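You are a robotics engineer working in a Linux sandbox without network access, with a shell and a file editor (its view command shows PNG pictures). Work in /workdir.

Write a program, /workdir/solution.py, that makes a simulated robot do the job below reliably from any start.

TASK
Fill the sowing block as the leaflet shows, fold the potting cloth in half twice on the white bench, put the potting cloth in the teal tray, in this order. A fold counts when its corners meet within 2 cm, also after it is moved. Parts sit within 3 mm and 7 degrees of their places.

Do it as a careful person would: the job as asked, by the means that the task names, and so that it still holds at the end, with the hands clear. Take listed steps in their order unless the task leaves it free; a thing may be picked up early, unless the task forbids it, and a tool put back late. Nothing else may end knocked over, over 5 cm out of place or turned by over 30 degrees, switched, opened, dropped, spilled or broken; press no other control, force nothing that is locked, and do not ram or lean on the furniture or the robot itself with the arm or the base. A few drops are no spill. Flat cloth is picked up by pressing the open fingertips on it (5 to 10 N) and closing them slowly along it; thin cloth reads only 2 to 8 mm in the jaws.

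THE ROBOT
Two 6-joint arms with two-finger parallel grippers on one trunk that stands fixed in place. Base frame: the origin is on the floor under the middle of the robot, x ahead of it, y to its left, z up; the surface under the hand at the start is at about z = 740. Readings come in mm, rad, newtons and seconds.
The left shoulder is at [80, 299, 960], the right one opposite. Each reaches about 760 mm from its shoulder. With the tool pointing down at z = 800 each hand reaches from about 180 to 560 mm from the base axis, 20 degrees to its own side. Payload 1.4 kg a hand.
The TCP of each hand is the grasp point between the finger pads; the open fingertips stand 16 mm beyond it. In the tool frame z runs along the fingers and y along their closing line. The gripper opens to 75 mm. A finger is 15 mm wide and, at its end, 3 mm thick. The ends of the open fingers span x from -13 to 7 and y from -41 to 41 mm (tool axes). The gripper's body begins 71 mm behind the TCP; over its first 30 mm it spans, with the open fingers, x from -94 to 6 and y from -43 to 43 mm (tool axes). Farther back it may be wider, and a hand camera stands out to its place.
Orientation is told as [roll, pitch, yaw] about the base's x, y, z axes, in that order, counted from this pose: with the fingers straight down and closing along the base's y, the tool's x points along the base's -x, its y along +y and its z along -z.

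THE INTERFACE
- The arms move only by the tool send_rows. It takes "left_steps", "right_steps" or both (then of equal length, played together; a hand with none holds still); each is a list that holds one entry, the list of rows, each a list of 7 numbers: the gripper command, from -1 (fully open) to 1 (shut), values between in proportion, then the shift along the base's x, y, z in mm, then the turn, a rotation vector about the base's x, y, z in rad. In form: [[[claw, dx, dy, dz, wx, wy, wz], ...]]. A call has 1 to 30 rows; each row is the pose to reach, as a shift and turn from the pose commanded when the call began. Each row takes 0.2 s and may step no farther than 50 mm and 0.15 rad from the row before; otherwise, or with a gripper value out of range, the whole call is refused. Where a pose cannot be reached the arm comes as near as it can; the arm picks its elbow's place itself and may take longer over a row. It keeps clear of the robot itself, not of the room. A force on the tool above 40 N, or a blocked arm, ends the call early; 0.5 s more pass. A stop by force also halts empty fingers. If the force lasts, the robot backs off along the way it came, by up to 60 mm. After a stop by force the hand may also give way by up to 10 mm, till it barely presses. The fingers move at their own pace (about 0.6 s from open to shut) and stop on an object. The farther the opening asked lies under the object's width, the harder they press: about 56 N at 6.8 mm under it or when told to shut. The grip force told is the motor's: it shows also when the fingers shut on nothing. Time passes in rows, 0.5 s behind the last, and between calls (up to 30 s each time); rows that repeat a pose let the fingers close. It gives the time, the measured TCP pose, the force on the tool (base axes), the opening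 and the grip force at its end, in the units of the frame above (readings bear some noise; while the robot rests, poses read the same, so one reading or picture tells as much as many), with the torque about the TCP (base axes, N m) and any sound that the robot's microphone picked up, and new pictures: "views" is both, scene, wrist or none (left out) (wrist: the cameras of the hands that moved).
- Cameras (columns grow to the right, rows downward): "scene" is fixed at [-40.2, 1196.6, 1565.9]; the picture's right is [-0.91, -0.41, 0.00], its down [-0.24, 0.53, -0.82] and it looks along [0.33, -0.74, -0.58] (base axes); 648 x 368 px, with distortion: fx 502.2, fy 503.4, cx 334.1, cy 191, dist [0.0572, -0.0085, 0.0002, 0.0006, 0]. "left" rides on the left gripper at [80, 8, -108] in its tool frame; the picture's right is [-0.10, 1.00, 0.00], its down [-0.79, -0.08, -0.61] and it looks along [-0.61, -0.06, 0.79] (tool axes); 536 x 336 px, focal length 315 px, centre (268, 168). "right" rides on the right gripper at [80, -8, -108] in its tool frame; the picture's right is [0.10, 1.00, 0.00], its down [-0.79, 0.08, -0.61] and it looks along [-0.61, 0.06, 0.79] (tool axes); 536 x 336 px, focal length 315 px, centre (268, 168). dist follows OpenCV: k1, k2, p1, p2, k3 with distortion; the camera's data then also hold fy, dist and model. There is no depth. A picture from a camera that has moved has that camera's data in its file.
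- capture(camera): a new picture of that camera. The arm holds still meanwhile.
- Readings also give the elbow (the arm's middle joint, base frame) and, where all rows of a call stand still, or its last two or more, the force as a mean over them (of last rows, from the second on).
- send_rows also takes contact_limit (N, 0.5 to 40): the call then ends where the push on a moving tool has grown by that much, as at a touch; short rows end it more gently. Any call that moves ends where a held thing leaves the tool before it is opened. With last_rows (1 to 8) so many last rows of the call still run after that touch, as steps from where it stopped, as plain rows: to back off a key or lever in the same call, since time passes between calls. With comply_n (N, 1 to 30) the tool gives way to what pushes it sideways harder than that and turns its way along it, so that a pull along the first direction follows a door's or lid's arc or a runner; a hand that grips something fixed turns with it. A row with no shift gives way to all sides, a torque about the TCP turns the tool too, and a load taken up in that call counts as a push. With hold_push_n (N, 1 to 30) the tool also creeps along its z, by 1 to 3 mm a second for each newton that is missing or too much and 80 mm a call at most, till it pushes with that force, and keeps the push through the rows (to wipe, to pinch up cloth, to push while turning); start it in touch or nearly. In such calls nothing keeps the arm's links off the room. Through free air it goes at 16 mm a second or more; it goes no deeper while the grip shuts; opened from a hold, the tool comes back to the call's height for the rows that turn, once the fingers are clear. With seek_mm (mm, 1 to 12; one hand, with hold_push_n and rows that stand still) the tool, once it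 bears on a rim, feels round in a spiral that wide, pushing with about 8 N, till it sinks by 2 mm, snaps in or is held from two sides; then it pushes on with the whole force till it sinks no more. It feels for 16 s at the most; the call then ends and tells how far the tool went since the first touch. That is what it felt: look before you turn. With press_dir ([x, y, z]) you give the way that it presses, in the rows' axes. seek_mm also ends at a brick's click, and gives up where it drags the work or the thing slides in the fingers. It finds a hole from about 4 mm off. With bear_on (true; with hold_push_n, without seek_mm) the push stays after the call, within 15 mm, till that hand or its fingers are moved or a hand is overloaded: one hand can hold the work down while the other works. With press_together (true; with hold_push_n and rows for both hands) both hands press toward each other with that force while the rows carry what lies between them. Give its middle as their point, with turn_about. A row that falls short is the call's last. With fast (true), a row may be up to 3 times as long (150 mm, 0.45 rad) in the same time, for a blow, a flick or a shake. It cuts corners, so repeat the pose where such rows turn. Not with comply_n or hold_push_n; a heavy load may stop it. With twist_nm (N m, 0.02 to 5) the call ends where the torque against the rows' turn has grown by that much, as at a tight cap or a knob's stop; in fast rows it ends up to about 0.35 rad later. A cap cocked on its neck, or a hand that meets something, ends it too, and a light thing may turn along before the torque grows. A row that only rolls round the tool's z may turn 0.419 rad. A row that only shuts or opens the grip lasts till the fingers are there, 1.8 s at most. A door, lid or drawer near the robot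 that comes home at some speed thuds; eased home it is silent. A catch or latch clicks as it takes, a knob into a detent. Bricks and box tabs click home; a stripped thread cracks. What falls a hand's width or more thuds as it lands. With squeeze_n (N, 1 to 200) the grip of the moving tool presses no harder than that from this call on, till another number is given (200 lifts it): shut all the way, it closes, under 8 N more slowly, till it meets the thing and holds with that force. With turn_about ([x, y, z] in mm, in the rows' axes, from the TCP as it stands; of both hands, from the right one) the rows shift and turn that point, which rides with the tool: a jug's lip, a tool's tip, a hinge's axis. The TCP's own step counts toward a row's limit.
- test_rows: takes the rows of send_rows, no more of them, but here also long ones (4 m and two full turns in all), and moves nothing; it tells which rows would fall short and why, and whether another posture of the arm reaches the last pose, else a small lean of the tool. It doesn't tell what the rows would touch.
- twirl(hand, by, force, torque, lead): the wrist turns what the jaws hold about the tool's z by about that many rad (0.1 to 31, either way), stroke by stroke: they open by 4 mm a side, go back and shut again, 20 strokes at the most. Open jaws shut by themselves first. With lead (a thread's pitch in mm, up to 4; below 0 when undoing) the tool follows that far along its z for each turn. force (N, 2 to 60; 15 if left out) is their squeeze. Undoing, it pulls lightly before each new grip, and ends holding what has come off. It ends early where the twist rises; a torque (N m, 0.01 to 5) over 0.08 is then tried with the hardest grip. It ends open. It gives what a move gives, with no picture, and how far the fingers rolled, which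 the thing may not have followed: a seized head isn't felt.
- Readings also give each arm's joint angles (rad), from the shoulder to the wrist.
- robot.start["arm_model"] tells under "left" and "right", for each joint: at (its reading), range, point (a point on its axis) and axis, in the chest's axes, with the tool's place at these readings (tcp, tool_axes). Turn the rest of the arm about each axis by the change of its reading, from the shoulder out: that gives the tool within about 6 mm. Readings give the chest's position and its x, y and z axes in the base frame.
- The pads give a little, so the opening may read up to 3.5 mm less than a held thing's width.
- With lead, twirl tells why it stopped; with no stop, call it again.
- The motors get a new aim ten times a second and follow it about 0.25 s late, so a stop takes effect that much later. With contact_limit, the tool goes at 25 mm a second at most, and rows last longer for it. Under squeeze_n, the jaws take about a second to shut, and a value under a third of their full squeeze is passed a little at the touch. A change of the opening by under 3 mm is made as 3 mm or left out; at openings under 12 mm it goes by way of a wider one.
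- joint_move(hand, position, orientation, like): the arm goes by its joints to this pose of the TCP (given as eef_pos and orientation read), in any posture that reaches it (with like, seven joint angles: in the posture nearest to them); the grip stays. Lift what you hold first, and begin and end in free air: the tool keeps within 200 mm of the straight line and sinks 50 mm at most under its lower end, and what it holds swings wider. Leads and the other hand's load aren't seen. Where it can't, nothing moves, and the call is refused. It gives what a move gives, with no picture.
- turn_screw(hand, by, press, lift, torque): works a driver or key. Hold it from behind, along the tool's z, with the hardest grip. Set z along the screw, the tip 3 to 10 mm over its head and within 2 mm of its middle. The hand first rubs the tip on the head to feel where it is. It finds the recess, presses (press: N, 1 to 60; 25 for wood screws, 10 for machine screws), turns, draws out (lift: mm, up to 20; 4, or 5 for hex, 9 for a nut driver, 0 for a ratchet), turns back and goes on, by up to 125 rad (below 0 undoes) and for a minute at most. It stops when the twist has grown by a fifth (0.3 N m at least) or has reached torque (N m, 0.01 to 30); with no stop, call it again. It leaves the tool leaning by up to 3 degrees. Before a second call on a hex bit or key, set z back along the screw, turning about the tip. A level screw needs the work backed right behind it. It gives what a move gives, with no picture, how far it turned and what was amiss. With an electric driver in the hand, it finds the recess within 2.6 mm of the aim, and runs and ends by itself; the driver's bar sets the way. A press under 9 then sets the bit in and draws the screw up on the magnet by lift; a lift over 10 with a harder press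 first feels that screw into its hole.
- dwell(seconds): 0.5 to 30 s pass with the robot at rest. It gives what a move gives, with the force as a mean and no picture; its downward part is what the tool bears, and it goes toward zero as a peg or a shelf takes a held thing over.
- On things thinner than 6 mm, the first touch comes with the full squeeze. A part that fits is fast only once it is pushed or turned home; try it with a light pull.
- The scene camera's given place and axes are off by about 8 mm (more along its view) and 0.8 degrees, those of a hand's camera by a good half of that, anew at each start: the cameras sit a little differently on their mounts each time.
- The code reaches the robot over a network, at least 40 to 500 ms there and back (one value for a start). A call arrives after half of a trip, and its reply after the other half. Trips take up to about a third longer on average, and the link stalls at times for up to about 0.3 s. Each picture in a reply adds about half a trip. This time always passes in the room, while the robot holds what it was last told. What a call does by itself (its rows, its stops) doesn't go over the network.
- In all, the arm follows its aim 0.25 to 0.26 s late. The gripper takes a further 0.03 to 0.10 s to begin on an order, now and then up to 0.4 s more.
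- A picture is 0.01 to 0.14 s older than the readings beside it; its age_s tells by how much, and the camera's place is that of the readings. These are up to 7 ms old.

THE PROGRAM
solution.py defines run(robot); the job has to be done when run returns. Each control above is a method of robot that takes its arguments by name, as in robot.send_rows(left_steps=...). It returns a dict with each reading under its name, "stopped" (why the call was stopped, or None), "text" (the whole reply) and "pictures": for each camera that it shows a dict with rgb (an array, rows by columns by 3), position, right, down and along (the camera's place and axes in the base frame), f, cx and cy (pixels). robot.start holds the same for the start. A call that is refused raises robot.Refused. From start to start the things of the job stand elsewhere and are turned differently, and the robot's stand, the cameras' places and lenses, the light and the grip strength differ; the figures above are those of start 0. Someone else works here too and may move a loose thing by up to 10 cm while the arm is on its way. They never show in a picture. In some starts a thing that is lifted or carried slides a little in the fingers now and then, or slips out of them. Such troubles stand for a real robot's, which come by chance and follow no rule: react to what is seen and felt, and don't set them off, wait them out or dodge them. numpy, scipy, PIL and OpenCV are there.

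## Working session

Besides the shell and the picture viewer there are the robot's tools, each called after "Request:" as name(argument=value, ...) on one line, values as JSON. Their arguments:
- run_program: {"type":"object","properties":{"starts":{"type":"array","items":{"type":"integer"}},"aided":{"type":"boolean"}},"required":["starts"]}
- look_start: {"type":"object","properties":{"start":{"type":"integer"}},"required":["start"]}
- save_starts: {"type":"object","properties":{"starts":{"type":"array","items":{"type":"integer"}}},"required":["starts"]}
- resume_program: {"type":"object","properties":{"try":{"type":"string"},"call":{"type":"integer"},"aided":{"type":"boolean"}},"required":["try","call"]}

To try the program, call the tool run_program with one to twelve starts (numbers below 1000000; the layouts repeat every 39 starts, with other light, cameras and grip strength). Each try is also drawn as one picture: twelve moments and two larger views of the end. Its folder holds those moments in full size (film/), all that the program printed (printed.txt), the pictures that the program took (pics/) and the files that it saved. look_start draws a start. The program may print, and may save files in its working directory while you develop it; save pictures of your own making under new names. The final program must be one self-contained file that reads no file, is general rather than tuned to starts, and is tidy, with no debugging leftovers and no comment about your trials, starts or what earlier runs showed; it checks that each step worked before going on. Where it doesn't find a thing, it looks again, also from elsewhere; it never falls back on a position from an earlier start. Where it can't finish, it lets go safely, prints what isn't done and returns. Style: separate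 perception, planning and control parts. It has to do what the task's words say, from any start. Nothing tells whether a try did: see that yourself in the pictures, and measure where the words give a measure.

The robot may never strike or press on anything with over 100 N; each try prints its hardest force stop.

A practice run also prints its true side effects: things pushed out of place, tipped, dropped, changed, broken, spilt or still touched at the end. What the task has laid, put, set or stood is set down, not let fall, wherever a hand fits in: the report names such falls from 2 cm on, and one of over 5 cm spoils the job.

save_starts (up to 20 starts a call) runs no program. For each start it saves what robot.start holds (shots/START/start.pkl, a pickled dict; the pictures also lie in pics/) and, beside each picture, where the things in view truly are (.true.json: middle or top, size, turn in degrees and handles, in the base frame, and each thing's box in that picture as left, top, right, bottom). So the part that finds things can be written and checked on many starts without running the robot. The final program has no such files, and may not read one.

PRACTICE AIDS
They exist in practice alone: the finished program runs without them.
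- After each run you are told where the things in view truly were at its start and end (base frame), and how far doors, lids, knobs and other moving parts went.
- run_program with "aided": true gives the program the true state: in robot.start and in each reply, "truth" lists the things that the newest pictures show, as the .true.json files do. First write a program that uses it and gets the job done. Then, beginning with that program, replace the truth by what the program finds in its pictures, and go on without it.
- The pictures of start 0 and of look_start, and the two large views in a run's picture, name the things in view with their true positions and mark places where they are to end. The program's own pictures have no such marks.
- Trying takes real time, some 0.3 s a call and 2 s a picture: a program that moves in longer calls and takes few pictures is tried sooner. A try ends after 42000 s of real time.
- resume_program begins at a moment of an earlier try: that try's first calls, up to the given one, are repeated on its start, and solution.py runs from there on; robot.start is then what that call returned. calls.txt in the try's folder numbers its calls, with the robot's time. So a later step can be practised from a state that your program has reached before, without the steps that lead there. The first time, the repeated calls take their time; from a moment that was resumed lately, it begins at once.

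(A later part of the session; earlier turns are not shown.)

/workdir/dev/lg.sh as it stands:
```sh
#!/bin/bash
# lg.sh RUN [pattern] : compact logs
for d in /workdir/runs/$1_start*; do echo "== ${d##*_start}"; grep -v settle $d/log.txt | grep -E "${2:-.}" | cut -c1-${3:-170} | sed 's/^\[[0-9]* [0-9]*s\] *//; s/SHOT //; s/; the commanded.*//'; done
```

```bash
cd /workdir; cat src/46_folds.py src/28_seecloth.py
```

```text
# ======================================================================================================
# Planning: work on the cloth
# ======================================================================================================

def border_of(low, high, count=7):
    """Points around a level rectangle."""
    points = grid_of(np.linspace(low[0], high[0], count), np.linspace(low[1], high[1], count), [0])
    return points[(np.isin(points[:, 0], (low[0], high[0]))) | np.isin(points[:, 1], (low[1], high[1]))]


class Site:
    """The bench's front edge and the things around the cloth: the filled block, the tray and the leaflet behind the block."""

    def __init__(self, edge, block, tray):
        self.edge, self.tray = edge, tray
        leaning = pose_of([block[0, 3] + 80, 0, BENCH], about(1, 20 * DEG)) @ pose_of([100, 330, 100])
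        self.boxes = {"block": (block, np.r_[Block.HALF, 72]), "tray": (tray, np.r_[Tray.OUTER.half, Tray.RIM - BENCH]),
                      "leaflet": (leaning, np.array([100, 400, 200]))}

    def room(self, points, names=None):
        distances = [box_distance(apply(np.linalg.inv(pose), points), half)
                     for name, (pose, half) in self.boxes.items() if names is None or name in names]
        return np.minimum.reduce(distances)

    def strains(self, rig, tools, gap, names=None):
        """How far tool poses go past the comfortable limits of an arm and its surroundings; 2 is too far."""
        kinematics, joints = rig.kinematics, rig.joints_for(tools, 1)
        miss = np.linalg.norm(rig.tool(joints)[..., :3, 3] - tools[..., :3, 3], axis=-1)
        past = np.maximum(kinematics.LIMITS[:, 0] + [0.05, 0.05, 0.2, 0.05, 0.05, 0.07] - joints, joints - kinematics.LIMITS[:, 1] + 0.06)
        balls = Hand.balls(gap)
        balls = balls[balls[:, 2] < -10][::3]
        centres = apply(tools, balls[:, :3])
        room = np.minimum(self.room(centres, names), centres[..., 2] - BENCH + 6) - balls[:, 3]
        others = np.stack([(miss - 4) / 3, (14 - body_clearance(kinematics, joints, Hand.OPEN)) / 4, (12 - room.min(-1)) / 4], -1)
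        return np.maximum(np.concatenate([past / [0.02, 0.02, 0.08, 0.025, 0.02, 0.025], others], -1), 0), joints


def best_values(rate, seeds, steps):
    """Least squares over stacked trials; rate gives strains and dislikes. Returns values and their worst strain."""
    def misses(trials):
        return np.concatenate([part.reshape(len(trials), -1) for part in rate(trials)], 1)

    def slopes(values):
        table = misses(values + np.r_[np.zeros((1, len(steps))), np.diag(steps * 0.02)])
        return (table[1:] - table[0]).T / (steps * 0.02)

    fits = [least_squares(lambda values: misses(values[None])[0], seed, slopes, x_scale=steps, max_nfev=40, ftol=1e-3) for seed in seeds]
    values = min(fits, key=lambda fit: fit.cost).x
    return values, rate(values[None])[0].max()


def leaving(tool):
    """The way out of the laid cloth: back along the fingers, then up."""
    back = tool @ pose_of([0, 0, -35])
    return np.stack([back, shifted(back, 85 * UP)], -3)


class Fold:
    """Both hands pinch up a ridge across the cloth, lift it till the two halves hang, and lay these down trailing.

    The ridge's frame has y along the ridge and x toward the half that ends on top. The values of a plan are the
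    place and yaw of that frame at the end and, for both hands, the tilt along the ridge at the pinch and
    afterwards, and the lean toward the trailing cloth when lifted, at touchdown and at the end.
    """

    SKIM = 50.0

    def __init__(self, site, rigs, spots, facings, gaps, trailing, half):
        self.site, self.rigs, self.gaps, self.half = site, rigs, gaps, half
        along = unit(np.cross(spots[0] - spots[1], UP))
        self.ridge = frame_at(np.mean(spots, 0), heading(along * np.sign(along @ trailing)))
        self.offsets = apply(np.linalg.inv(self.ridge), spots)[:, 1]
        self.yaws = np.sign(self.offsets) * facings * 90 * DEG
        hang = half[0] - 24
        high, slope = hang + 45, 20 + (hang - 47) / np.tan(37 * DEG)
        self.touchdown = slope + self.SKIM + 10
        # Share of the way to the laying frame, x in it, height, step apart, share of the second tilt and of the three leans.
        self.stations = np.array([
            [0, 0, 110, 40, 0, 0, 0, 0], [0, 0, 45, 0, 0, 0, 0, 0], [0, 0, 0, 0, 0, 0, 0, 0], [0, 0, high, 0, 0.2, 1, 0, 0],
            [1, self.touchdown, high, 0, 1, 0, 1, 0], [1, self.touchdown, hang + 10, 0, 1, 0, 1, 0],
            [1, slope + self.SKIM, hang - 20, 0, 1, 0, 0.9, 0.1], [1, slope, hang - 25, 0, 1, 0, 0.7, 0.3],
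            [1, 20, 22, 0, 1, 0, 0, 1], [1, 0, 8, 0, 1, 0, 0, 1]])

    def between(self, first, counts):
        """So many stations on each leg from the given station on."""
        legs = zip(self.stations[first:], self.stations[first + 1:], counts)
        return np.concatenate([np.linspace(start, end, count + 1)[1:] for start, end, count in legs])

    def frames(self, values, stations):
        start, share = place_of(self.ridge), stations[:, 0]
        end = values[..., None, :3] + about(2, values[..., 2])[..., None, :, 0] * (stations[:, 1] / np.maximum(share, 1e-9))[:, None]
        turn = wrap(end[..., 2] - start[2])
        frames = frame_at(start + (end - start) * share[:, None], start[2] + turn * share)
        return shifted(frames, stations[:, 2:3] * UP)

    def tools(self, values, stations):
        frames, courses = self.frames(values, stations), []
        for hand, (offset, yaw) in enumerate(zip(self.offsets, self.yaws)):
            tilts, leans = values[..., 3 + hand:7:2], values[..., 7 + hand::2]
            tilt = tilts[..., :1] + (tilts[..., 1:] - tilts[..., :1]) * stations[:, 4]
            axes = frames[..., :3, :3] @ about(1, -leans @ stations[:, 5:8].T) @ about(2, yaw) @ about(1, np.pi - tilt)
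            tips = frames[..., :3, 3] + frames[..., :3, 1] * (offset + np.sign(offset) * stations[:, 3:4])
            courses.append(Hand.on_tips(tips, axes))
        return courses

    def strains(self, values):
        stations = np.r_[self.stations[:1], self.between(0, (1, 1, 2, 5, 1, 1, 1, 2, 1))]
        parts, balls = [], []
        for rig, gap, tools in zip(self.rigs, self.gaps, self.tools(values, stations)):
            strains, joints = self.site.strains(rig, np.concatenate([tools, leaving(tools[:, -1])], 1), gap)
            parts.append(strains)
            balls.append(arm_balls(rig.kinematics, joints))
        frames, width = self.frames(values, stations), self.half[1]
        hanging = apply(frames[:, 4:10], grid_of([0], np.linspace(-width, width, 7), [35 - self.stations[3, 2]]))
        swept = apply(frames[:, -1], border_of([-10, -width], [self.touchdown + 15, width], 9))
        laid = apply(frames[:, -1], border_of([-10, -width], [self.half[0] - 10, width], 2))
        cloth = [(18 - room_between(*balls)) / 4, (25 - self.site.room(hanging, ("block", "leaflet"))) / 10,
                 (6 - self.site.room(swept)) / 12, (self.site.edge + 4 - laid[..., 0]) / 8, (TRUNK_HALF[0] + 20 - swept[..., 0]) / 15]
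        return np.concatenate([np.maximum(part, 0).reshape(len(values), -1) for part in parts + cloth], 1)

    def plan(self, liked, leeway, steadiness):
        """The values nearest to the liked ones that the arms can carry out; steadiness is the leeway between the two tilts."""
        def rate(values):
            return self.strains(values), np.c_[(values - liked) / leeway, (values[:, 5:7] - values[:, 3:5]) / steadiness]

        self.values, strain = best_values(rate, liked + leeway * np.array([[0], [0.7], [-0.7]]), leeway)
        return strain


def first_fold(site, rigs, cloth, shifts=(-3, -3), reach=(126, -134), leans=(20, 20)):
    """Across the open cloth's middle, laid away from the robot: the far half ends below, and its hem peeps out."""
    spots = apply(cloth.frame, [[shifts[0], reach[0], 0], [shifts[1], reach[1], 0]])
    fold = Fold(site, rigs, spots, np.array([-1, -1]), (48, 48), -cloth.frame[:3, 0], Cloth.OPEN.half)
    liked = np.r_[max(site.edge + 175, 420), -60, np.array([180, 12, 12, 12, 12, 0, 0, 0, 0, *leans]) * DEG]
    return fold, fold.plan(liked, np.r_[20, 70, np.array([6, 6, 6, 8, 8, 10, 10, 10, 10, 8, 8]) * DEG], 3 * DEG)


def second_fold(site, rigs, strip, shifts=(-2, -1), insets=(28, 10), gaps=(48, 48), lean=36):
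    """Across the strip's middle, with one hand by the first fold and one on the lower hem, laid toward the robot."""
    fold_side, open_side = apply(np.linalg.inv(strip.frame), strip.points)[[12, 2], 0]
    spots = apply(strip.frame, [[fold_side + insets[0], shifts[0], 0], [open_side - insets[1], shifts[1], 0]])
    fold = Fold(site, rigs, spots, np.array([-1, -1]), gaps, strip.frame[:3, 1], Cloth.STRIP.half[::-1])
    liked = np.r_[max(site.edge + 30, 310), strip.frame[1, 3], np.array([0, 24, 24, 24, 24, 0, 0, 0, 0, lean, lean]) * DEG]
    return fold, fold.plan(liked, np.r_[40, 40, np.array([20, 6, 6, 8, 8, 15, 15, 15, 15, 8, 8]) * DEG], 3 * DEG)


class Slide:
    """One hand presses its open fingertips on the cloth and takes it along an arc over the bench.

    The spot is chosen so that a plain pull there gives the wanted turn, since a twist makes the layers slip. The
    values of a plan are the cloth's place and yaw at the end, the spot and the hand's yaw in the cloth's frame,
    and the hand's tilt at the start and at the end.
    """

    def __init__(self, site, rig, cloth, low, high):
        self.site, self.rig, self.start, self.half = site, rig, place_of(cloth.frame), cloth.outline.half
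        self.low, self.high = np.array(low), np.array(high)

    def frames(self, values, shares):
        turn = wrap(values[..., 2:3] - self.start[2])
        chord = ((values[..., :2] - self.start[:2]) @ [1, 1j])[..., None]
        part = chord * np.exp(0.5j * turn * (shares - 1)) * shares * np.sinc(shares * turn / 2 / np.pi) / np.sinc(turn / 2 / np.pi)
        return frame_at(self.start[:2] + np.stack([part.real, part.imag], -1), self.start[2] + turn * shares)

    def tools(self, values, shares):
        hands = self.frames(values, shares) @ pose_of(values[..., None, 3:6] * [1, 1, 0], about(2, values[..., 5:6]))
        tilt = values[..., 6:7] + (values[..., 7:8] - values[..., 6:7]) * shares
        return Hand.on_tips(hands[..., :3, 3], hands[..., :3, :3] @ about(1, np.pi - tilt))

    def strains(self, values):
        shares = np.linspace(0, 1, 6)
        tools = self.tools(values, shares)
        arm = self.site.strains(self.rig, np.concatenate([tools, shifted(tools[:, [0, -1]], 110 * UP)], 1), Hand.OPEN)[0]
        tips = values[:, None, 3:5] + about(2, values[:, 5])[:, None, :2, 1] * [[39], [-39]]
        border = apply(self.frames(values, shares), border_of(-self.half, self.half, 9))
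        room, ahead = self.site.room(border), border[..., 0] - self.site.edge
        parts = [arm, (self.low - tips) / 4, (tips - self.high) / 4, (np.minimum(room[:, :1], 10) - room) / 8,
                 (np.minimum(ahead[:, :1], 0) - ahead) / 25]
        return np.concatenate([np.maximum(part, 0).reshape(len(values), -1) for part in parts], 1)

    def dislikes(self, values):
        """The twist that the fingertips must add to the pull, and how far they are from the cloth's leading side."""
        turn, radius = wrap(values[:, 2] - self.start[2]), 0.54 * np.linalg.norm(self.half)
        way = (values[:, :2] - self.start[:2]) @ [1, 1j] * np.exp(-1j * (self.start[2] + turn / 2)) / np.sinc(turn / 2 / np.pi)
        effort = np.hypot(np.abs(way), turn * radius) + 5
        pull = np.conj(values[:, 3:5] @ [1, 1j]) * way
        return np.c_[(turn * radius**2 - pull.imag) / effort / 25, (0.8 * self.half.min() * np.abs(way) - pull.real) / effort / 70]

    def plan(self, goal, leeway):
        """The plan that comes nearest to the goal's place and yaw; gives its cost and its worst strain."""
        def rate(values):
            return self.strains(values), np.c_[(values[:, :3] - goal) / leeway, self.dislikes(values), values[:, 6:] / (35 * DEG)]

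        turn = wrap(goal[2] - self.start[2])
        facing = heading((goal[:2] + self.start[:2]) / 2 - self.rig.kinematics.base[:2]) - self.start[2] - turn / 2
        seeds = [np.r_[goal, 0, 0, facing + swing, 0.2, 0.2] for swing in (0, -0.8, 0.8)]
        self.values, strain = best_values(rate, seeds, np.r_[leeway, 30, 30, 0.3, 0.2, 0.2])
        return sum((part**2).sum() for part in rate(self.values[None])), strain


def best_slide(site, rigs, cloth, goal, leeway):
    """The better arm's slide toward the goal, with the fingertips on all layers and off the springy folds."""
    half = cloth.outline.half
    low, high = 30 - half, half - 30
    if cloth.outline is not Cloth.OPEN:
        low[0] += 15
    if cloth.outline is Cloth.PACKET:
        high[1] -= 15
    slides = [Slide(site, rig, cloth, low, high) for rig in rigs]
    ratings = [slide.plan(goal, leeway) for slide in slides]
    best = ratings.index(min(ratings))
    return slides[best], ratings[best][1]


class Haul:
    """A hand grips the packet across its last fold, raises that edge and trails the rest over the tray's rim.

    The goal is the packet's frame in the tray. The values of a plan are the hand's tilt along the fold at the grip
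    and at the end, and its lean toward the trailing cloth.
    """

    GAP, HIGH = 50.0, 65.0
    LEAN, BITE, SIDE = 40 * DEG, (-6, 20), 0

    def __init__(self, site, rig, packet, goal, facing):
        self.site, self.rig, self.facing = site, rig, facing
        fold = packet.frame @ pose_of([apply(np.linalg.inv(packet.frame), packet.points[12])[0], self.SIDE, 0])
        goal = goal @ pose_of([0, self.SIDE, 0])
        # The frame, x and height of the lower fingertip, the gap, and the share of the second tilt and lean.
        stations = [(fold, self.BITE[0] - 25, 110, self.GAP, 0), (fold, self.BITE[0] - 20, 35, self.GAP, 0), (fold, self.BITE[0], 1, self.GAP, 0),
                    (fold, self.BITE[1], 1, 0, 0), (fold, 0, self.HIGH, 0, 0.1), (goal, 85, self.HIGH, 0, 0.5), (goal, -25, self.HIGH, 0, 0.9),
                    (goal, -66, 30, 0, 1), (goal, -70, 12, 0, 1)]
        self.frames = np.array([frame @ pose_of([x, 0, z]) for frame, x, z, _, _ in stations])
        self.gaps, self.shares = np.array([station[3:] for station in stations]).T

    def tools(self, values):
        tilt, lean = (values[..., k:k + 1] + (values[..., k + 1:k + 2] - values[..., k:k + 1]) * self.shares for k in (0, 2))
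        leaning = self.frames[:, :3, :3] @ about(1, -lean)
        tips = self.frames[:, :3, 3] + leaning[..., 0] * self.gaps[:, None] / 2
        tools = Hand.on_tips(tips, leaning @ about(2, self.facing * np.pi / 2) @ about(1, np.pi - tilt))
        return np.concatenate([tools, leaving(tools[..., -1, :, :])], -3)

    def plan(self):
        """Gives the cost and the worst strain of the best plan."""
        def rate(values):
            tools = self.tools(values)
            strains = [self.site.strains(self.rig, tools[:, :3], self.GAP)[0], self.site.strains(self.rig, tools[:, 3:], 20, ("block", "leaflet"))[0]]
            return np.concatenate(strains, 1), np.c_[(values - liked) / leeway, (values[:, 1] - values[:, 0]) / (15 * DEG)]

        liked, leeway = np.array([0, 0, self.LEAN, 28 * DEG]), np.array([25, 25, 3, 10]) * DEG
        self.values, strain = best_values(rate, [liked, liked + leeway * [1, 1, 0, -1]], leeway)
        return sum((part**2).sum() for part in rate(self.values[None])), strain


def best_haul(site, rig, packet):
    """The best haul into the tray, or None if the packet lies badly for it, and the place and yaw where it lies well."""
    plans = []
    for quarter, facing in itertools.product(range(4), (1, -1)):
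        goal = frame_at(site.tray[:2, 3], heading(site.tray[:3, 0]) + quarter * np.pi / 2)
        if goal[1, 0] > 0.5:
            start = apply(goal, [240, 0, 0])
            start[0] = np.clip(start[0], site.edge + 130, 520)
            place = np.r_[start[:2], heading(start - apply(goal, [85, 0, 0]))]
            ready = abs(wrap(heading(packet.frame[:3, 0]) - heading(packet.frame[:3, 3] - apply(goal, [85, 0, 0])))) < 20 * DEG
            ready &= abs(wrap(heading(packet.frame[:3, 0]) - heading(goal[:3, 0]))) < 40 * DEG
            haul = Haul(site, rig, packet if ready else Trace(Cloth.PACKET, frame_at(place, place[2]), packet.offsets), goal, facing)
            cost, strain = haul.plan()
            plans.append((cost + 3 * ~ready + (wrap(place[2] - heading(goal[:3, 0])) / (20 * DEG))**2, haul if ready and strain < 2 else None, place))
    return min(plans, key=lambda plan: plan[0])[1:]


# ======================================================================================================
# Perception: the bench from above, the cloth and the tray
# ======================================================================================================

class Chart:
    """Pictures laid onto a level plane: how much each spot looks like cloth, like the tray and like the bare bench.

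    sights are pairs of a view and a mask of its usable pixels. Close and steep rays count most.
    """

    CELL = 2.0
    SPOTS = grid_of(np.arange(120, 860, CELL), np.arange(-720, 360, CELL)).reshape(370, 540, 2)

    def __init__(self, sights, height):
        spots = np.dstack([self.SPOTS, np.full(self.SPOTS.shape[:2], height)])
        total, weight = 0.0, 1e-12
        for view, usable in sights:
            pixels, rays = view.project(spots), view.camera[:3, 3] - spots
            share = (sample(usable, pixels) > 0.99) * (300 / np.linalg.norm(rays, axis=2))**6 * unit(rays)[..., 2]**12
            colours = np.dstack([soft(view.red, 0.05, 0.38), soft(-view.red, 0.1, 0.4),
                                 soft(np.hypot(view.red, view.blue), 0.16, 0.08) * soft(view.light, 0.2, 0.35)])
            total, weight = total + share[..., None] * sample(colours, pixels), weight + share
        self.cloth, self.teal, self.bare = cv2.split((total / weight[..., None]).astype(np.float32))
        self.seen = (weight > 1e-7).astype(np.float32)

    def at(self, layer, points):
        return sample(layer, ((points[..., :2] - self.SPOTS[0, 0]) / self.CELL)[..., ::-1])

    def largest(self, mask):
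        """The places of the mask's largest patch."""
        count, labels, stats, _ = cv2.connectedComponentsWithStats(cv2.morphologyEx(mask.astype(np.uint8), cv2.MORPH_OPEN, np.ones((3, 3))))
        return self.SPOTS[labels == 1 + stats[1:, cv2.CC_STAT_AREA].argmax()] if count > 1 else np.zeros((0, 2))

    def borders(self, layer, points, normals, reach=30):
        """How far out along its normal from each point the layer ends; not a number where that is not seen."""
        steps = np.arange(-reach, reach) + 0.5
        across = np.cross(normals, UP)[:, None, None] * np.array([-4, 0, 4])[:, None, None]
        lines = points[:, None, None] + normals[:, None, None] * steps[:, None] + across
        values, seen = self.at(layer, lines).mean(1), self.at(self.seen, lines).min(1) > 0.99
        first = ((values < 0.5) | ~seen).argmax(1)
        near = np.abs(np.arange(len(steps)) + 0.5 - first[:, None]) < 4
        offsets = first - 4 + (values * near).sum(1) - reach
        return np.where((first >= 4) & (seen | ~near).all(1), offsets, np.nan)

    def fit(self, layer, outline, frame):
        """Move a level frame till the outline lies on the layer's border."""
        slopes = np.c_[outline.normals[:, :2], np.cross(outline.points, outline.normals)[:, 2] / 100]
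        for reach in (50, 40, 30):
            offsets = self.borders(layer, apply(frame, outline.points), outline.normals @ frame[:3, :3].T, reach)
            known = ~np.isnan(offsets)
            step = least_squares(lambda step: np.r_[slopes[known] @ step - offsets[known], step / 20], np.zeros(3), loss="soft_l1", f_scale=2).x
            frame = frame @ pose_of([*step[:2], 0], about(2, step[2] / 100))
        return Trace(outline, frame, offsets - slopes @ step)

    def find(self, layer, outline, edge, yaw=None):
        """The outline fitted to the layer's largest patch on the bench, turned about as given or else as fits best."""
        places = self.largest((layer > 0.7) & (self.SPOTS[..., 0] > edge))
        if len(places) * self.CELL**2 < 6000:
            return None
        middle, _, angle = cv2.minAreaRect(places.astype(np.float32))
        yaws = angle * DEG + np.arange(4) * np.pi / 2
        if yaw is not None:
            yaws = [yaws[np.abs(wrap(yaws - yaw)).argmin()]]
        return min((self.fit(layer, outline, frame_at(middle, turn)) for turn in yaws), key=lambda trace: trace.misfit)

    def front_edge(self):
        """The x of the bench's front edge, as far as the robot's trunk leaves it in sight."""
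        band = np.abs(self.SPOTS[0, :, 1] + 150) < 350
        bare, seen = (layer[:, band].sum(1) for layer in (self.bare, self.seen * (1 - self.teal)))
        gain = np.cumsum(0.35 * seen - bare)[self.SPOTS[:, 0, 0] < 400]
        return max(self.SPOTS[gain.argmax(), 0, 0], TRUNK_HALF[0])


@dataclass
class Trace:
    """An outline where it was seen, with how far the border lies outside each of its stations."""

    outline: Outline
    frame: np.ndarray
    offsets: np.ndarray

    @property
    def seen(self):
        return np.mean(~np.isnan(self.offsets))

    @property
    def misfit(self):
        return np.mean(np.minimum(np.nan_to_num(np.abs(self.offsets), nan=10), 20))

    @property
    def points(self):
        return apply(self.frame, self.outline.points + self.outline.normals * np.nan_to_num(self.offsets)[:, None])
```

```bash
cd /workdir; cat src/60_control.py src/64_press.py src/76_watch.py src/78_fold.py
```

```text
# ======================================================================================================
# Control
# ======================================================================================================

class Arm:
    """One arm's readings and commands. The command leads the wanted joints by the lag that friction causes.

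    The load is a list of hulls in the tool frame.
    """

    FRICTION = np.array([1.5, 4.0, 2.0, 0.7, 1.0, 1.2]) / 1000
    STIFFNESS = np.array([80.0, 80.0, 80.0, 12.0, 12.0, 12.0]) * 1000

    def __init__(self, start, side):
        self.side, self.rig = side, Rig(start, side)
        self.kinematics = self.rig.kinematics
        self.touching = True
        self.read(start)
        self.take_stock()
        self.opening, self.load = self.gap, []

    def read(self, reply):
        self.joints = self.kinematics.inverse(read_pose(reply, self.side))
        self.gap = reply[self.side + "_finger_gap"]
        self.force = np.array(reply[self.side + "_contact_force"])
        if not self.touching:
            self.lag = self.command - self.joints

    def take_stock(self):
        """Go on from where the arm stands, as the robot does after a call that ended early."""
        self.command, self.lag, self.drift = self.joints, np.zeros(6), np.zeros(6)

    @property
    def pose(self):
        return self.rig.tool(self.joints)

    @property
    def balls(self):
        return arm_balls(self.kinematics, self.joints)

    @property
    def wanted(self):
        return self.command - self.lag

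    @property
    def goal(self):
        return self.rig.tool(self.wanted)

    def bearing(self, joints, force):
        """How far the soft joints must be led past their values for the fingertips to press down with a force."""
        def height(values):
            return apply(self.kinematics.forward(values), Hand.TIP * UP)[..., 2]

        return force * (height(joints)[..., None] - height(joints[..., None, :] + 1e-4 * np.eye(6))) / 1e-4 / self.STIFFNESS

    def rows(self, commands, gaps):
        origin = self.kinematics.forward(self.command)
        return [[float(np.clip(1 - 2 * gap / Hand.OPEN, -1, 1)), *map(float, twist_between(origin, pose))]
                for pose, gap in zip(self.kinematics.forward(commands), gaps)]


class Body:
    """Moves the arms and takes their pictures."""

    def __init__(self, robot):
        self.robot = robot
        self.left, self.right = self.arms = Arm(robot.start, "left"), Arm(robot.start, "right")

    def other(self, arm):
        return self.right if arm is self.left else self.left

    def read(self, reply):
        for arm in self.arms:
            arm.read(reply)
        return reply

    @staticmethod
    def in_rows(ways):
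        """The ways at one length, with joint values put in where a step is too long for a row."""
        count = max(len(way) for way in ways.values())
        full = np.array([np.r_[[arm.wanted], way, np.repeat(way[-1:], count - len(way), 0)] for arm, way in ways.items()])
        poses = np.array([arm.kinematics.forward(way) for arm, way in zip(ways, full)])
        steps = twist_between(poses[:, :-1].reshape(-1, 4, 4), poses[:, 1:].reshape(-1, 4, 4)).reshape(len(ways), count, 2, 3)
        parts = (np.linalg.norm(steps, axis=3) / [44, 0.135]).max((0, 2)).astype(int) + 1
        full = np.concatenate([np.linspace(full[:, k], full[:, k + 1], part + 1)[1:] for k, part in enumerate(parts)])
        return {arm: full[:, k] for k, arm in enumerate(ways)}, len(full)

    def play(self, ways, gaps=None, rest=0, touching=False, **options):
        """Lead arms through wanted joint values while their fingers go evenly to new gaps.

        Tells whether all rows ran. In free air the lag is measured anew at the end.
        """
        ways, count = self.in_rows(ways)
        tracks = {}
        for arm, way in ways.items():
            way = np.r_[way, np.repeat(way[-1:], rest, 0)]
            ahead = way[np.minimum(np.arange(len(way)) + 1, len(way) - 1)] - np.r_[[arm.wanted], way[:-1]]
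            lags = []
            for step in ahead:
                drift = np.where(np.abs(step) > 0.0004, np.sign(step), arm.drift)
                arm.lag, arm.drift = arm.lag + arm.FRICTION * (drift - arm.drift), drift
                lags.append(arm.lag)
            gap = (gaps or {}).get(arm, arm.opening)
            tracks[arm] = way + lags, np.interp(np.arange(1, len(way) + 1), [0, count], [arm.opening, gap])
        for first in range(0, count + rest, 30):
            part = {arm: (commands[first:first + 30], widths[first:first + 30]) for arm, (commands, widths) in tracks.items()}
            steps = {arm.side + "_steps": [arm.rows(*part[arm])] for arm in part}
            reply = self.robot.send_rows(views="none", **steps, **options)
            for arm, (commands, widths) in part.items():
                arm.command, arm.opening, arm.touching = commands[-1], widths[-1], touching
            self.read(reply)
            if reply["stopped"] or "out of reach" in reply["text"]:
                for arm in part:
                    arm.take_stock()
                return False
        return True

    def allows(self, arm, poses):
        """Whether the robot finds these tool poses within its reach and clear of itself."""
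        rows = arm.rows(arm.rig.joints_for(poses), [arm.opening] * len(poses))
        return "short" not in self.robot.test_rows(**{arm.side + "_steps": [rows]})["text"]

    def follow_all(self, courses, step=30.0, gaps=None, **options):
        """Move tools in straight lines through equally many poses each, in step with each other."""
        stops = np.array([[arm.goal, *poses] for arm, poses in courses.items()])
        lines = np.concatenate([poses_between(stops[:, k], stops[:, k + 1], step) for k in range(stops.shape[1] - 1)])
        return self.play({arm: arm.rig.joints_for(lines[:, k]) for k, arm in enumerate(courses)}, gaps, **options)

    def follow(self, arm, poses, step=30.0, **options):
        return self.follow_all({arm: poses}, step, **options)

    def travel(self, arm, joints, gap=None):
        """Go from one raised posture to another."""
        if np.abs(joints - arm.wanted).max() < 0.02 and gap in (None, arm.opening):
            return True
        way = high_way(arm.kinematics, arm.wanted, joints, arm.load, self.other(arm).balls)
        return self.play({arm: way}, None if gap is None else {arm: gap}, rest=1)

    def settle(self, arm, pose, point, across=0.6, upright=2.0, tries=6):
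        """Correct the arm till a point that rides with the tool is where the pose puts it; tells whether it is.

        Small level misses are left to the wrist, whose friction throws the tool off least.
        """
        for _ in range(tries):
            miss = apply(arm.pose, point) - apply(pose, point)
            say('   settle',miss,twist_between(pose,arm.pose)[3:]/DEG)  # DEV
            if np.hypot(*miss[:2]) < across and abs(miss[2]) < upright:
                return True
            steps = np.eye(6)[3:5] * 0.001
            slopes = (apply(arm.rig.tool(arm.joints + steps), point) - apply(arm.pose, point)).T
            turns = np.linalg.solve(slopes[:2], -0.85 * miss[:2])
            if abs(miss[2] + slopes[2] @ turns) < upright and np.abs(turns).max() < 25:
                self.play({arm: (arm.wanted + turns @ steps)[None]}, rest=1)
            else:
                self.follow(arm, [nudged(arm.pose, 0.8 * twist_between(arm.pose, pose))], 3.0, rest=1)
        return False

    def grip(self, arm, gap, force=200):
        """Open or shut the fingers, and tell the gap that they reach."""
        self.play({arm: arm.wanted[None]}, {arm: gap}, rest=1, touching=True, squeeze_n=force)
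        return arm.gap

    def look(self, arm):
        """A picture taken at rest."""
        for _ in range(3):
            before = arm.pose
            self.read(self.robot.dwell(seconds=0.5))
            if np.abs(twist_between(before, arm.pose) * [1, 1, 1, 150, 150, 150]).max() < 1.0:
                break
        other = [centre + radius * grid_of(*[[-1, 1]] * 3) for centre, radius in zip(*self.other(arm).balls)]
        return View(self.robot.capture(camera=arm.side)["pictures"][arm.side], arm.rig, arm.joints, arm.gap, arm.load, other)


class Press:
    """Fingertips that bear on cloth with a set force, from tool poses on it."""

    def __init__(self, body, tools, force):
        self.body, self.force = body, force
        above = {arm: shifted(tool, 10 * UP) for arm, tool in tools.items()}
        body.follow_all({arm: [tool] for arm, tool in above.items()}, 18, rest=1)
        for arm, tool in above.items():
            body.settle(arm, tool, Hand.TIP * UP, 1.0, 4)
        body.follow_all({arm: [tool] for arm, tool in tools.items()}, 6, touching=True)
        self.joints = {arm: arm.wanted for arm in tools}
        self.bear(force, rest=2)

    def bear(self, force, gaps=None, rest=0):
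        ways = {arm: np.linspace(arm.wanted, joints + arm.bearing(joints, force), 6)[1:] for arm, joints in self.joints.items()}
        self.body.play(ways, gaps, rest, touching=True)

    def slide(self, arm, tools, gap=None):
        """Take the cloth along through closely spaced tool poses."""
        way = arm.rig.joints_for(tools)
        way += self.joints[arm] - way[0]
        done = self.body.play({arm: way + arm.bearing(way, self.force)}, None if gap is None else {arm: gap}, rest=2, touching=True)
        self.joints[arm] = way[-1] if done else arm.joints
        return done

    def pinch(self):
        """Shut the fingers slowly. The cloth shifts in them as it buckles, which may end a call; then they go on."""
        for _ in range(4):
            count = max(1, int(min(arm.opening for arm in self.joints) / 7))
            ways = {arm: np.tile(joints + arm.bearing(joints, self.force), (count, 1)) for arm, joints in self.joints.items()}
            if self.body.play(ways, dict.fromkeys(ways, 0.0), rest=3, touching=True, squeeze_n=200):
                break
            self.bear(self.force, {arm: arm.gap for arm in ways}, rest=1)

    def ease(self):
        self.bear(0.0)


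class Watch:
    """Keeps track of the cloth, the tray and the bench's front edge with the right camera."""

    AREA = grid_of(np.arange(190, 760, 30), np.arange(-620, 200, 30), [BENCH])

    def __init__(self, workplace):
        self.workplace, self.body, self.arm = workplace, workplace.body, workplace.right
        self.edge, self.tray = TRUNK_HALF[0], None

    @property
    def site(self):
        return Site(self.edge, self.workplace.block, self.tray.frame @ pose_of((BENCH - Cloth.TOP) * UP))

    def chart(self, views, height=Cloth.TOP + 1):
        block = apply(self.workplace.block, Block.hull())
        return Chart([(view, self.workplace.usable(view) * view.free_of([block, *view.other])) for view in views], height)

    def look_over(self, points, count, taken=()):
        workplace, arm = self.workplace, self.arm
        workplace.park(workplace.left)
        postures = workplace.lookouts[arm].covering(points, 0.0, count, [view.joints for view in taken], steep=1.0)
        return [workplace.look_from(arm, joints) for joints in shortest_tour(arm.joints, postures)]

    def search(self, name, find, points, views, needed):
        """Look till enough of an outline is seen: around where it was last, or else all over the bench."""
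        for _ in range(4):
            views += self.look_over(points, 3, views)
            trace = find(views)
            say('  search',name,trace and (place_of(trace.frame)/[1,1,DEG],trace.seen,round(trace.misfit,1)))  # DEV
            if trace is not None and trace.seen >= needed:
                return trace
            points = self.AREA if trace is None else trace.points
        if trace is None or trace.seen < 0.5:
            raise Failure(f"the {name} was not found")
        return trace

    def find_tray(self, views=()):
        def find(views):
            chart = self.chart(views, Tray.RIM)
            return chart.find(chart.teal, Tray.OUTER, self.edge)

        self.tray = self.search("teal tray", find, self.AREA if self.tray is None else self.tray.points, list(views), 0.7)

    def find_cloth(self, outline, frame):
        """The cloth, which is expected in this shape and near this frame."""
        def find(views):
            chart = self.chart(views)
            self.last=chart  # DEV
            return chart.find(chart.cloth, outline, self.edge, None if outline is Cloth.OPEN else heading(frame[:3, 0]))

        return self.search("potting cloth", find, apply(frame, outline.points * 1.15), [], 0.85)

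    def survey(self):
        """Find the edge and the tray; gives the open cloth."""
        views = self.look_over(self.AREA, 4)
        views += self.look_over(self.AREA[(self.AREA[:, 0] < 380) & (self.AREA[:, 1] > -400)], 2, views)
        self.edge = self.chart(views).front_edge()
        self.find_tray(views)
        chart = self.chart(views)
        cloth = chart.find(chart.cloth, Cloth.OPEN, self.edge)
        return self.find_cloth(Cloth.OPEN, frame_at([450, 0], 0) if cloth is None else cloth.frame)

    def unmoved(self, arms, cloth):
        """Whether the hovering hands' cameras show the cloth where it was traced. Raised folds hide what is behind them."""
        chart = self.chart([self.body.look(arm) for arm in arms])
        normals = cloth.outline.normals @ cloth.frame[:3, :3].T
        flat = np.arange(20) // 5 < {Cloth.OPEN: 4, Cloth.STRIP: 2, Cloth.PACKET: 1}[cloth.outline]
        inside, outside = cloth.points - 9 * normals, (cloth.points + 12 * normals)[flat]
        wrong = np.r_[chart.at(chart.bare, inside) > 0.5, chart.at(chart.cloth, outside) > 0.8]
        seen = chart.at(chart.seen, np.r_[inside, outside]) > 0.99
        say('  unmoved',np.flatnonzero(wrong&seen),seen.sum())  # DEV
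        return (wrong & seen).sum() < max(3, 0.15 * seen.sum())


class Folding:
    """Folds the cloth twice and takes it to the tray."""

    HOLDING = 0.7
    OPTIONS={1:{},2:{}}  # DEV

    def __init__(self, workplace):
        self.workplace, self.body, self.watch = workplace, workplace.body, Watch(workplace)
        self.rigs = [arm.rig for arm in self.body.arms]
        self.cloth = None

    def hover(self, courses, gaps):
        """Bring the hands above the cloth, one after the other, and down to the second pose of their courses.

        Tells whether the cloth is still in its place.
        """
        for arm in self.body.arms:
            if len(courses) > 1 or arm not in courses:
                self.workplace.park(arm)
        for (arm, course), gap in zip(courses.items(), gaps):
            self.body.travel(arm, arm.rig.joints_for(course[0]), gap)
        self.body.follow_all({arm: course[1:2] for arm, course in courses.items()}, 20, rest=1)
        if self.watch.unmoved(courses, self.cloth):
            return True
        self.rise(courses)
        return False

    def rise(self, arms):
        self.body.follow_all({arm: [shifted(arm.goal, max(CARRY_HEIGHT + 15 - arm.goal[2, 3], 1) * UP)] for arm in arms}, 15)

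    def let_go(self, arms, gap=25.0):
        self.body.play({arm: arm.wanted[None] for arm in arms}, dict.fromkeys(arms, gap), rest=1, touching=True)
        self.body.follow_all({arm: leaving(arm.goal) for arm in arms}, 12)

    def slide(self, goal, leeway):
        """Take the cloth toward a place and yaw, as far as an arm can, and see where it has got to."""
        slide, strain = best_slide(self.watch.site, self.rigs, self.cloth, np.array(goal), np.array(leeway))
        say('slide',self.rigs.index(slide.rig),round(strain,1),slide.values/[1,1,DEG,1,1,DEG,DEG,DEG])  # DEV
        if strain > 2.5:
            raise Failure("no hand can shift the cloth")
        arm, frame = self.body.arms[self.rigs.index(slide.rig)], self.cloth.frame
        ends = slide.tools(slide.values, np.array([0.0, 1.0]))
        tools = slide.tools(slide.values, np.linspace(0, 1, len(poses_between(*ends, 7, 0.06)) + 1))
        if self.hover({arm: shifted(tools[0], np.outer([110, 45], UP))}, [Hand.OPEN]):
            press = Press(self.body, {arm: tools[0]}, 6)
            press.slide(arm, tools)
            press.ease()
            self.rise([arm])
            frame = frame_at(slide.values, slide.values[2])
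        self.cloth = self.watch.find_cloth(self.cloth.outline, frame)
        SHOT('slid')  # DEV

    def carry_out(self, fold, force):
        """Tells whether the hands got to take the cloth."""
        arms = self.body.arms

        def courses(stations):
            return dict(zip(arms, fold.tools(fold.values, stations)))

        if not self.hover(courses(fold.stations[:2]), fold.gaps):
            return False
        press = Press(self.body, {arm: course[0] for arm, course in courses(fold.stations[2:3]).items()}, force)
        press.pinch()
        press.ease()
        lift = fold.between(2, (12,))
        self.body.follow_all(courses(lift[:1]), 8, touching=True, rest=1)
        SHOT('pinched')  # DEV
        if min(arm.gap for arm in arms) < self.HOLDING:
            self.let_go(arms)
            return False
        self.body.follow_all(courses(np.r_[lift[1:], fold.between(3, (22,))]), 45)
        SHOT('hang')  # DEV
        self.body.follow_all(courses(fold.between(4, (3, 3, 4, 12, 3))), 45)
        SHOT('laid')  # DEV
        self.let_go(arms)
        return True

    def fold(self, plan, goal, leeway, force, folded):
        """Slide the cloth to where it can be folded as planned, and fold it into the given outline."""
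        for attempt in range(7):
            fold, strain = plan(self.watch.site, self.rigs, self.cloth)
            miss = place_of(self.cloth.frame) - goal
            say('plan',round(strain,1),np.round(fold.values/np.r_[1,1,[DEG]*11]).astype(int).tolist())  # DEV
            if strain > 1 + 0.2 * attempt or abs(wrap(miss[2])) > 13 * DEG:
                self.slide(goal, leeway)
            elif self.carry_out(fold, force):
                self.cloth = self.watch.find_cloth(folded, frame_at(fold.values, fold.values[2]) @ pose_of([folded.half[0] - 12, 0, 0]))
                SHOT('fold')  # DEV
                return
            else:
                self.cloth = self.watch.find_cloth(self.cloth.outline, self.cloth.frame)
        raise Failure("the hands do not get hold of the cloth")

    def haul(self, haul):
        """Tells whether the hand got to take the packet."""
        arm, tools = self.workplace.right, haul.tools(haul.values)
        say('haul',haul.facing,haul.values/DEG)  # DEV
        if not self.hover({arm: tools[:2]}, [haul.GAP]):
            return False
        self.body.follow(arm, [shifted(tools[2], 5 * UP)], 10, rest=1)
        self.body.settle(arm, shifted(tools[2], 5 * UP), Hand.TIP * UP, 1.5, 2)
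        self.body.follow(arm, tools[2:3], 5, touching=True)
        closing = np.array([nudged(tools[2], twist_between(*tools[2:4]) * share) for share in np.linspace(0.1, 1, 10)])
        self.body.play({arm: arm.rig.joints_for(closing)}, {arm: 0.0}, rest=2, touching=True)
        self.body.grip(arm, 0.0)
        SHOT('gripped')  # DEV
        if getattr(self,'trial',0): self.let_go([arm],40.); return True  # DEV
        self.body.follow(arm, tools[4:-2], 12)
        SHOT('in')  # DEV
        self.let_go([arm], 30.0)
        return True

    def put_away(self):
        for _ in range(7):
            self.watch.find_tray()
            haul, place = best_haul(self.watch.site, self.workplace.right.rig, self.cloth)
            if haul is None:
                self.slide(place, [40, 40, 6 * DEG])
            elif self.haul(haul):
                self.cloth = self.watch.find_cloth(Cloth.PACKET, haul.frames[-1] @ pose_of([70, 0, 0]))
                SHOT('tray')  # DEV
                return
            else:
                self.cloth = self.watch.find_cloth(Cloth.PACKET, self.cloth.frame)
        raise Failure("the cloth does not get into the tray")

    def run(self):
        self.cloth = self.watch.survey()
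        SHOT('start')  # DEV
        edge = self.watch.edge
        self.fold(lambda *a: first_fold(*a, **self.OPTIONS[1]), np.array([max(edge + 180, 460), -40, 0]), [15, 100, 8 * DEG], 12, Cloth.STRIP)
        self.fold(lambda *a: second_fold(*a, **self.OPTIONS[2]), np.array([max(edge + 175, 430), 0, -90 * DEG]), [30, 50, 6 * DEG], 15, Cloth.PACKET)
        self.put_away()
```

```bash
cd /workdir; dev/lg.sh 054 'RESULT (press|flat|hang|mid|open|P|FAIL|plan)|STOP' 170; cat dev/t55.py; cat dev/t53.py
```

```text
== 11
RESULT plan 0.3 0 0 29 -1 1 27 6 -28 31 0 0 15 -3 -15 16 0 -31 15 -105 
RESULT press A -5.7,-10.9,-0.5 B 48.6,1.7 | A 8.8,-9.0,-0.7 B 44.6,1.1 14,-2,0 14,-6,3 316,-3,0 320,-2,2
RESULT flat 0,0,0 6,-5,2 324,-7,0 328,-5,2 pinched 3.9 4.4 45,-4,16 45,-8,20 323,-2,0 314,12,0
RESULT hang 3.9 4.4 -1,13,-5 -1,9,-2 far 120,15,0 111,29,0
RESULT mid 121,14,0 113,29,0 laid 63,14,12 66,10,15 121,14,0 113,29,0
RESULT open 66,17,24 66,3,29 swept 88,14,17 110,10,11 130,14,0 119,27,0
RESULT P fold 44 at 423 -94 11 | 44,81 84,70 77,86 59,72
== 12
RESULT plan 7.0 4 0 39 9 -31 28 10 -41 50 3 0 5 9 -22 17 -42 -33 13 -77 left[11, 2]=7.0 right[11, 2]=1.4
== 13
RESULT plan 0.3 0 0 27 0 -3 26 6 -29 30 0 0 13 -1 -6 17 1 -30 13 -89 
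RESULT press A -6.0,-10.9,-2.0 B 41.3,0.3 | A 6.9,-8.9,-2.3 B 37.4,-0.3 14,-1,0 13,-8,10 314,0,0 320,-2,1
RESULT flat 0,0,0 7,-5,2 319,-4,0 325,-5,1 pinched 7.2 4.3 43,-4,16 42,-13,21 323,4,0 325,6,2
RESULT hang 7.0 4.2 1,14,-3 0,5,3 far 130,20,0 133,22,2
RESULT mid 132,20,0 136,22,2 laid 86,15,14 93,0,23 135,19,0 137,21,2
RESULT open 83,18,21 93,1,22 swept 115,21,20 117,8,16 134,19,0 136,21,2
RESULT P fold 28 at 420 -83 3 | 58,85 77,83 79,85 59,72
== 133
RESULT plan 0.6 0 0 29 2 -4 26 8 -30 31 0 0 13 -1 -8 16 0 -31 13 -110 
RESULT press A -5.1,-9.6,-0.8 B 37.2,1.7 | A 8.7,-8.4,-0.8 B 31.8,1.3 15,-1,0 10,-8,10 315,-5,0 321,-4,2
RESULT flat 0,0,0 6,-5,2 324,-10,0 328,-6,2 pinched 3.0 4.0 34,0,17 32,-8,24 318,-3,0 324,-1,2
RESULT hang 3.0 4.0 0,15,-6 -1,6,1 far 101,25,0 106,27,2
RESULT mid 103,25,0 108,27,2 laid 63,20,11 68,12,18 104,25,0 110,26,2
RESULT open 56,26,12 66,11,23 swept 92,27,17 93,16,15 105,25,0 111,26,2
RESULT P fold 24 at 393 -82 0 | 61,86 74,83 80,84 62,75
== 16
RESULT plan 0.5 0 0 29 2 -5 27 7 -29 31 0 0 14 -3 -8 16 0 -30 13 -104 
RESULT press A -4.2,-10.2,-0.8 B 43.2,1.6 | A 8.5,-8.9,-1.0 B 37.5,0.8 12,-3,0 11,-6,5 316,-7,0 321,-5,2
RESULT flat 0,0,0 5,-4,2 323,-9,0 328,-7,2 pinched 4.1 4.1 39,-4,17 38,-8,22 320,-1,0 321,3,2
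RESULT hang 3.8 4.1 -1,14,-4 -1,10,0 far 116,20,0 116,24,2
RESULT mid 116,20,0 116,24,2 laid 69,15,12 71,12,16 117,19,0 118,23,2
RESULT open 64,19,21 73,13,28 swept 95,22,17 99,16,17 119,19,0 120,23,2
RESULT P fold 30 at 403 -84 1 | 56,86 80,82 81,86 59,80
== 172
RESULT plan 0.4 0 0 27 2 -4 26 5 -20 29 0 0 14 -2 -7 16 0 -30 14 -88 
RESULT press A 2.8,-8.1,0.1 B 40.2,2.2 | A 12.4,-8.4,-0.0 B 31.1,1.3 14,-3,-1 15,-6,5 315,-2,0 319,-2,1
RESULT flat 0,0,0 7,-4,2 323,-4,0 329,-5,1 pinched 3.8 4.2 34,-2,14 34,-7,19 324,-1,0 327,-1,2
RESULT hang 3.8 4.2 -1,13,-7 0,8,-3 far 135,19,0 137,19,2
RESULT mid 139,19,0 142,18,2 laid 96,15,10 99,11,14 141,18,0 143,17,2
RESULT open 92,19,4 104,8,27 swept 129,20,14 132,11,12 141,17,0 144,16,2
RESULT P fold 20 at 419 -81 -5 | 66,86 78,83 81,83 68,78
== 211
RESULT plan 0.5 0 0 29 2 -11 27 7 -29 31 0 0 14 -1 -2 17 0 -30 13 -106 
RESULT press A 2.9,-10.4,0.7 B 45.2,2.9 | A 9.5,-9.7,1.0 B 32.4,1.8 8,-3,-1 12,-6,0 321,-9,0 322,-7,1
RESULT flat 0,0,0 5,-5,2 324,-6,0 328,-5,2 pinched 2.1 4.1 22,-6,0 39,-6,14 318,-20,0 313,-14,1
RESULT hang 2.0 4.1 -46,-81,-87 0,10,-6 far 128,-29,0 122,-23,2
RESULT mid 128,-29,0 122,-23,1 laid -11,-120,10 77,-37,9 128,-29,0 122,-23,1
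RESULT open -11,-105,10 82,-49,35 swept 110,-23,27 130,-30,17 134,-29,0 129,-23,1
RESULT P fold 20 at 403 -123 -9 | 64,88 80,81 74,86 73,79
== 250
RESULT plan 0.4 0 0 27 1 -5 26 5 -20 30 0 0 14 -2 -8 16 -1 -30 14 -90 
STOP stopped in row 5 (left hand): the held thing left the tool
RESULT press A -4.9,-10.1,-1.5 B 37.2,1.5 | A 6.9,-9.1,-2.1 B 29.9,0.2 12,-2,0 10,-9,2 312,-1,0 316,0,2
RESULT flat 0,0,0 5,-6,2 324,-8,0 328,-5,2 pinched 4.4 3.9 32,-1,13 31,-7,16 300,8,0 301,9,2
RESULT hang 4.4 3.9 0,14,-4 0,8,-1 far 132,-11,0 131,-10,2
RESULT mid 132,-11,0 131,-10,2 laid 93,-18,15 95,-23,18 131,-11,0 130,-10,3
RESULT open 82,-15,16 86,-23,29 swept 135,-12,9 132,-18,7 132,-9,0 132,-8,1
RESULT P fold 17 at 412 -109 -5 | 74,82 77,85 77,86 74,76
== 55
RESULT plan 0.5 0 0 29 4 -12 26 7 -29 31 0 0 14 -1 -3 16 0 -30 13 -109 
RESULT press A -2.2,-11.1,-1.7 B 45.9,0.3 | A 12.8,-10.5,-1.8 B 43.3,-0.3 19,-2,0 15,-5,19 320,-7,0 324,-10,0
RESULT flat 0,0,0 10,-3,2 324,-6,0 328,-7,2 pinched 3.0 4.5 41,-2,16 38,-8,46 327,-9,0 330,-10,1
RESULT hang 3.0 4.5 -1,16,-4 6,9,25 far 119,6,0 123,5,1
RESULT mid 119,6,0 123,5,1 laid 74,2,13 88,4,38 118,7,0 121,6,1
RESULT open 68,4,22 90,-2,35 swept 96,6,20 111,2,5 117,7,0 120,7,2
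RESULT P fold 30 at 401 -97 -1 | 56,82 77,82 80,82 71,77
== 94
RESULT plan 0.7 0 0 29 2 -5 26 11 -30 33 0 0 13 -3 -7 16 0 -30 12 -124 left[11, 2]=0.7
RESULT press A -2.5,-10.6,-1.1 B 44.8,2.1 | A 5.4,-10.0,-1.0 B 34.3,1.3 10,-5,0 8,-9,2 313,-10,0 317,-9,2
RESULT flat 0,0,0 4,-6,2 323,-11,0 327,-10,2 pinched 4.8 2.2 37,-6,15 36,-10,16 315,-10,0 317,-10,2
RESULT hang 4.8 2.2 -2,13,-5 -2,9,-3 far 100,-14,0 100,-13,2
RESULT mid 100,-14,0 100,-13,2 laid 50,-23,11 53,-27,14 100,-14,0 100,-13,2
RESULT open 37,-22,11 56,-30,32 swept 79,-21,19 92,-22,13 100,-14,0 100,-13,2
RESULT P fold 30 at 380 -118 -3 | 57,76 79,83 79,84 64,73
"""t55.py RUN starts tags : zoomed scene crops at SHOT tags (tagN = Nth)"""
from common import *; import re,sys
ims=[]
for st in sys.argv[2].split(','):
    run=f'{sys.argv[1]}_start{st}'; log=open(f'/workdir/runs/{run}/log.txt').read(); L=calls(run)
    for tag in sys.argv[3:]:
        k=-1; t=tag
        if tag[-1].isdigit(): t,k=tag[:-1],int(tag[-1])-1
        ms=[m for m in re.finditer(r'SHOT (\S+) (\d+) (.*) top',log) if m.group(1)==t]
        if not ms or k>=len(ms): ims.append(np.zeros((5,5,3),np.uint8)); continue
        n=int(ms[k].group(2)); r=L[n][2]; p=r['pictures']['scene']; T=[x for x in r['truth'] if x['name']=='potting cloth']
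        c=np.array(T[0]['centre'] if T else [400,-100,760])-p['position']; u=p['cx']+p['f']*(c@p['right'])/(c@p['along']); v=p['cy']+p['f']*(c@p['down'])/(c@p['along'])
        im=cv2.getRectSubPix(p['rgb'],(110,90),(float(u),float(v))); ims.append(label(up(im,3),st+' '+tag))
save('a.png',grid(ims,len(sys.argv)-3))
"""t53.py runs tag:cam... : wide crops of wrist pictures at SHOT tags; cam L/R = last picture of that camera before the shot"""
from common import *; import re,sys
ims=[]; tags=sys.argv[2:]; runs=sys.argv[1].split(','); runs=[r if '_' in r else runs[0].split('_')[0]+'_start'+r for r in runs]
for run in runs:
    log=open(f'/workdir/runs/{run}/log.txt').read(); L=calls(run)
    for t in tags:
        tag,cam=t.split(':'); k=-1
        if tag[-1].isdigit(): tag,k=tag[:-1],int(tag[-1])-1
        m=[m for m in re.finditer(r'SHOT (\S+) (\d+) (.*) top',log) if m.group(1)==tag][k]; n=int(m.group(2)); side='left' if cam in'lL' else 'right'
        p=L[n+(1 if cam=='l' else 2)][2]['pictures'][side] if cam in'lr' else [x[2]['pictures'][side] for x in L[:n] if side in x[2].get('pictures',{})][-1]
        im=p['rgb'][::-1,::-1][126:].astype(float); im=(im*170/np.percentile(im,80)).clip(0,255).astype(np.uint8)
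        ims.append(label(im.copy(),run.split('start')[1]+' '+t))
save('a.png',grid(ims,len(tags) if len(tags)>1 else 3))
```

```bash
cd /workdir; python3 dev/t53.py 054_start16,250,172,133 laid:l over:l push:l
```

```text
(no output)
```

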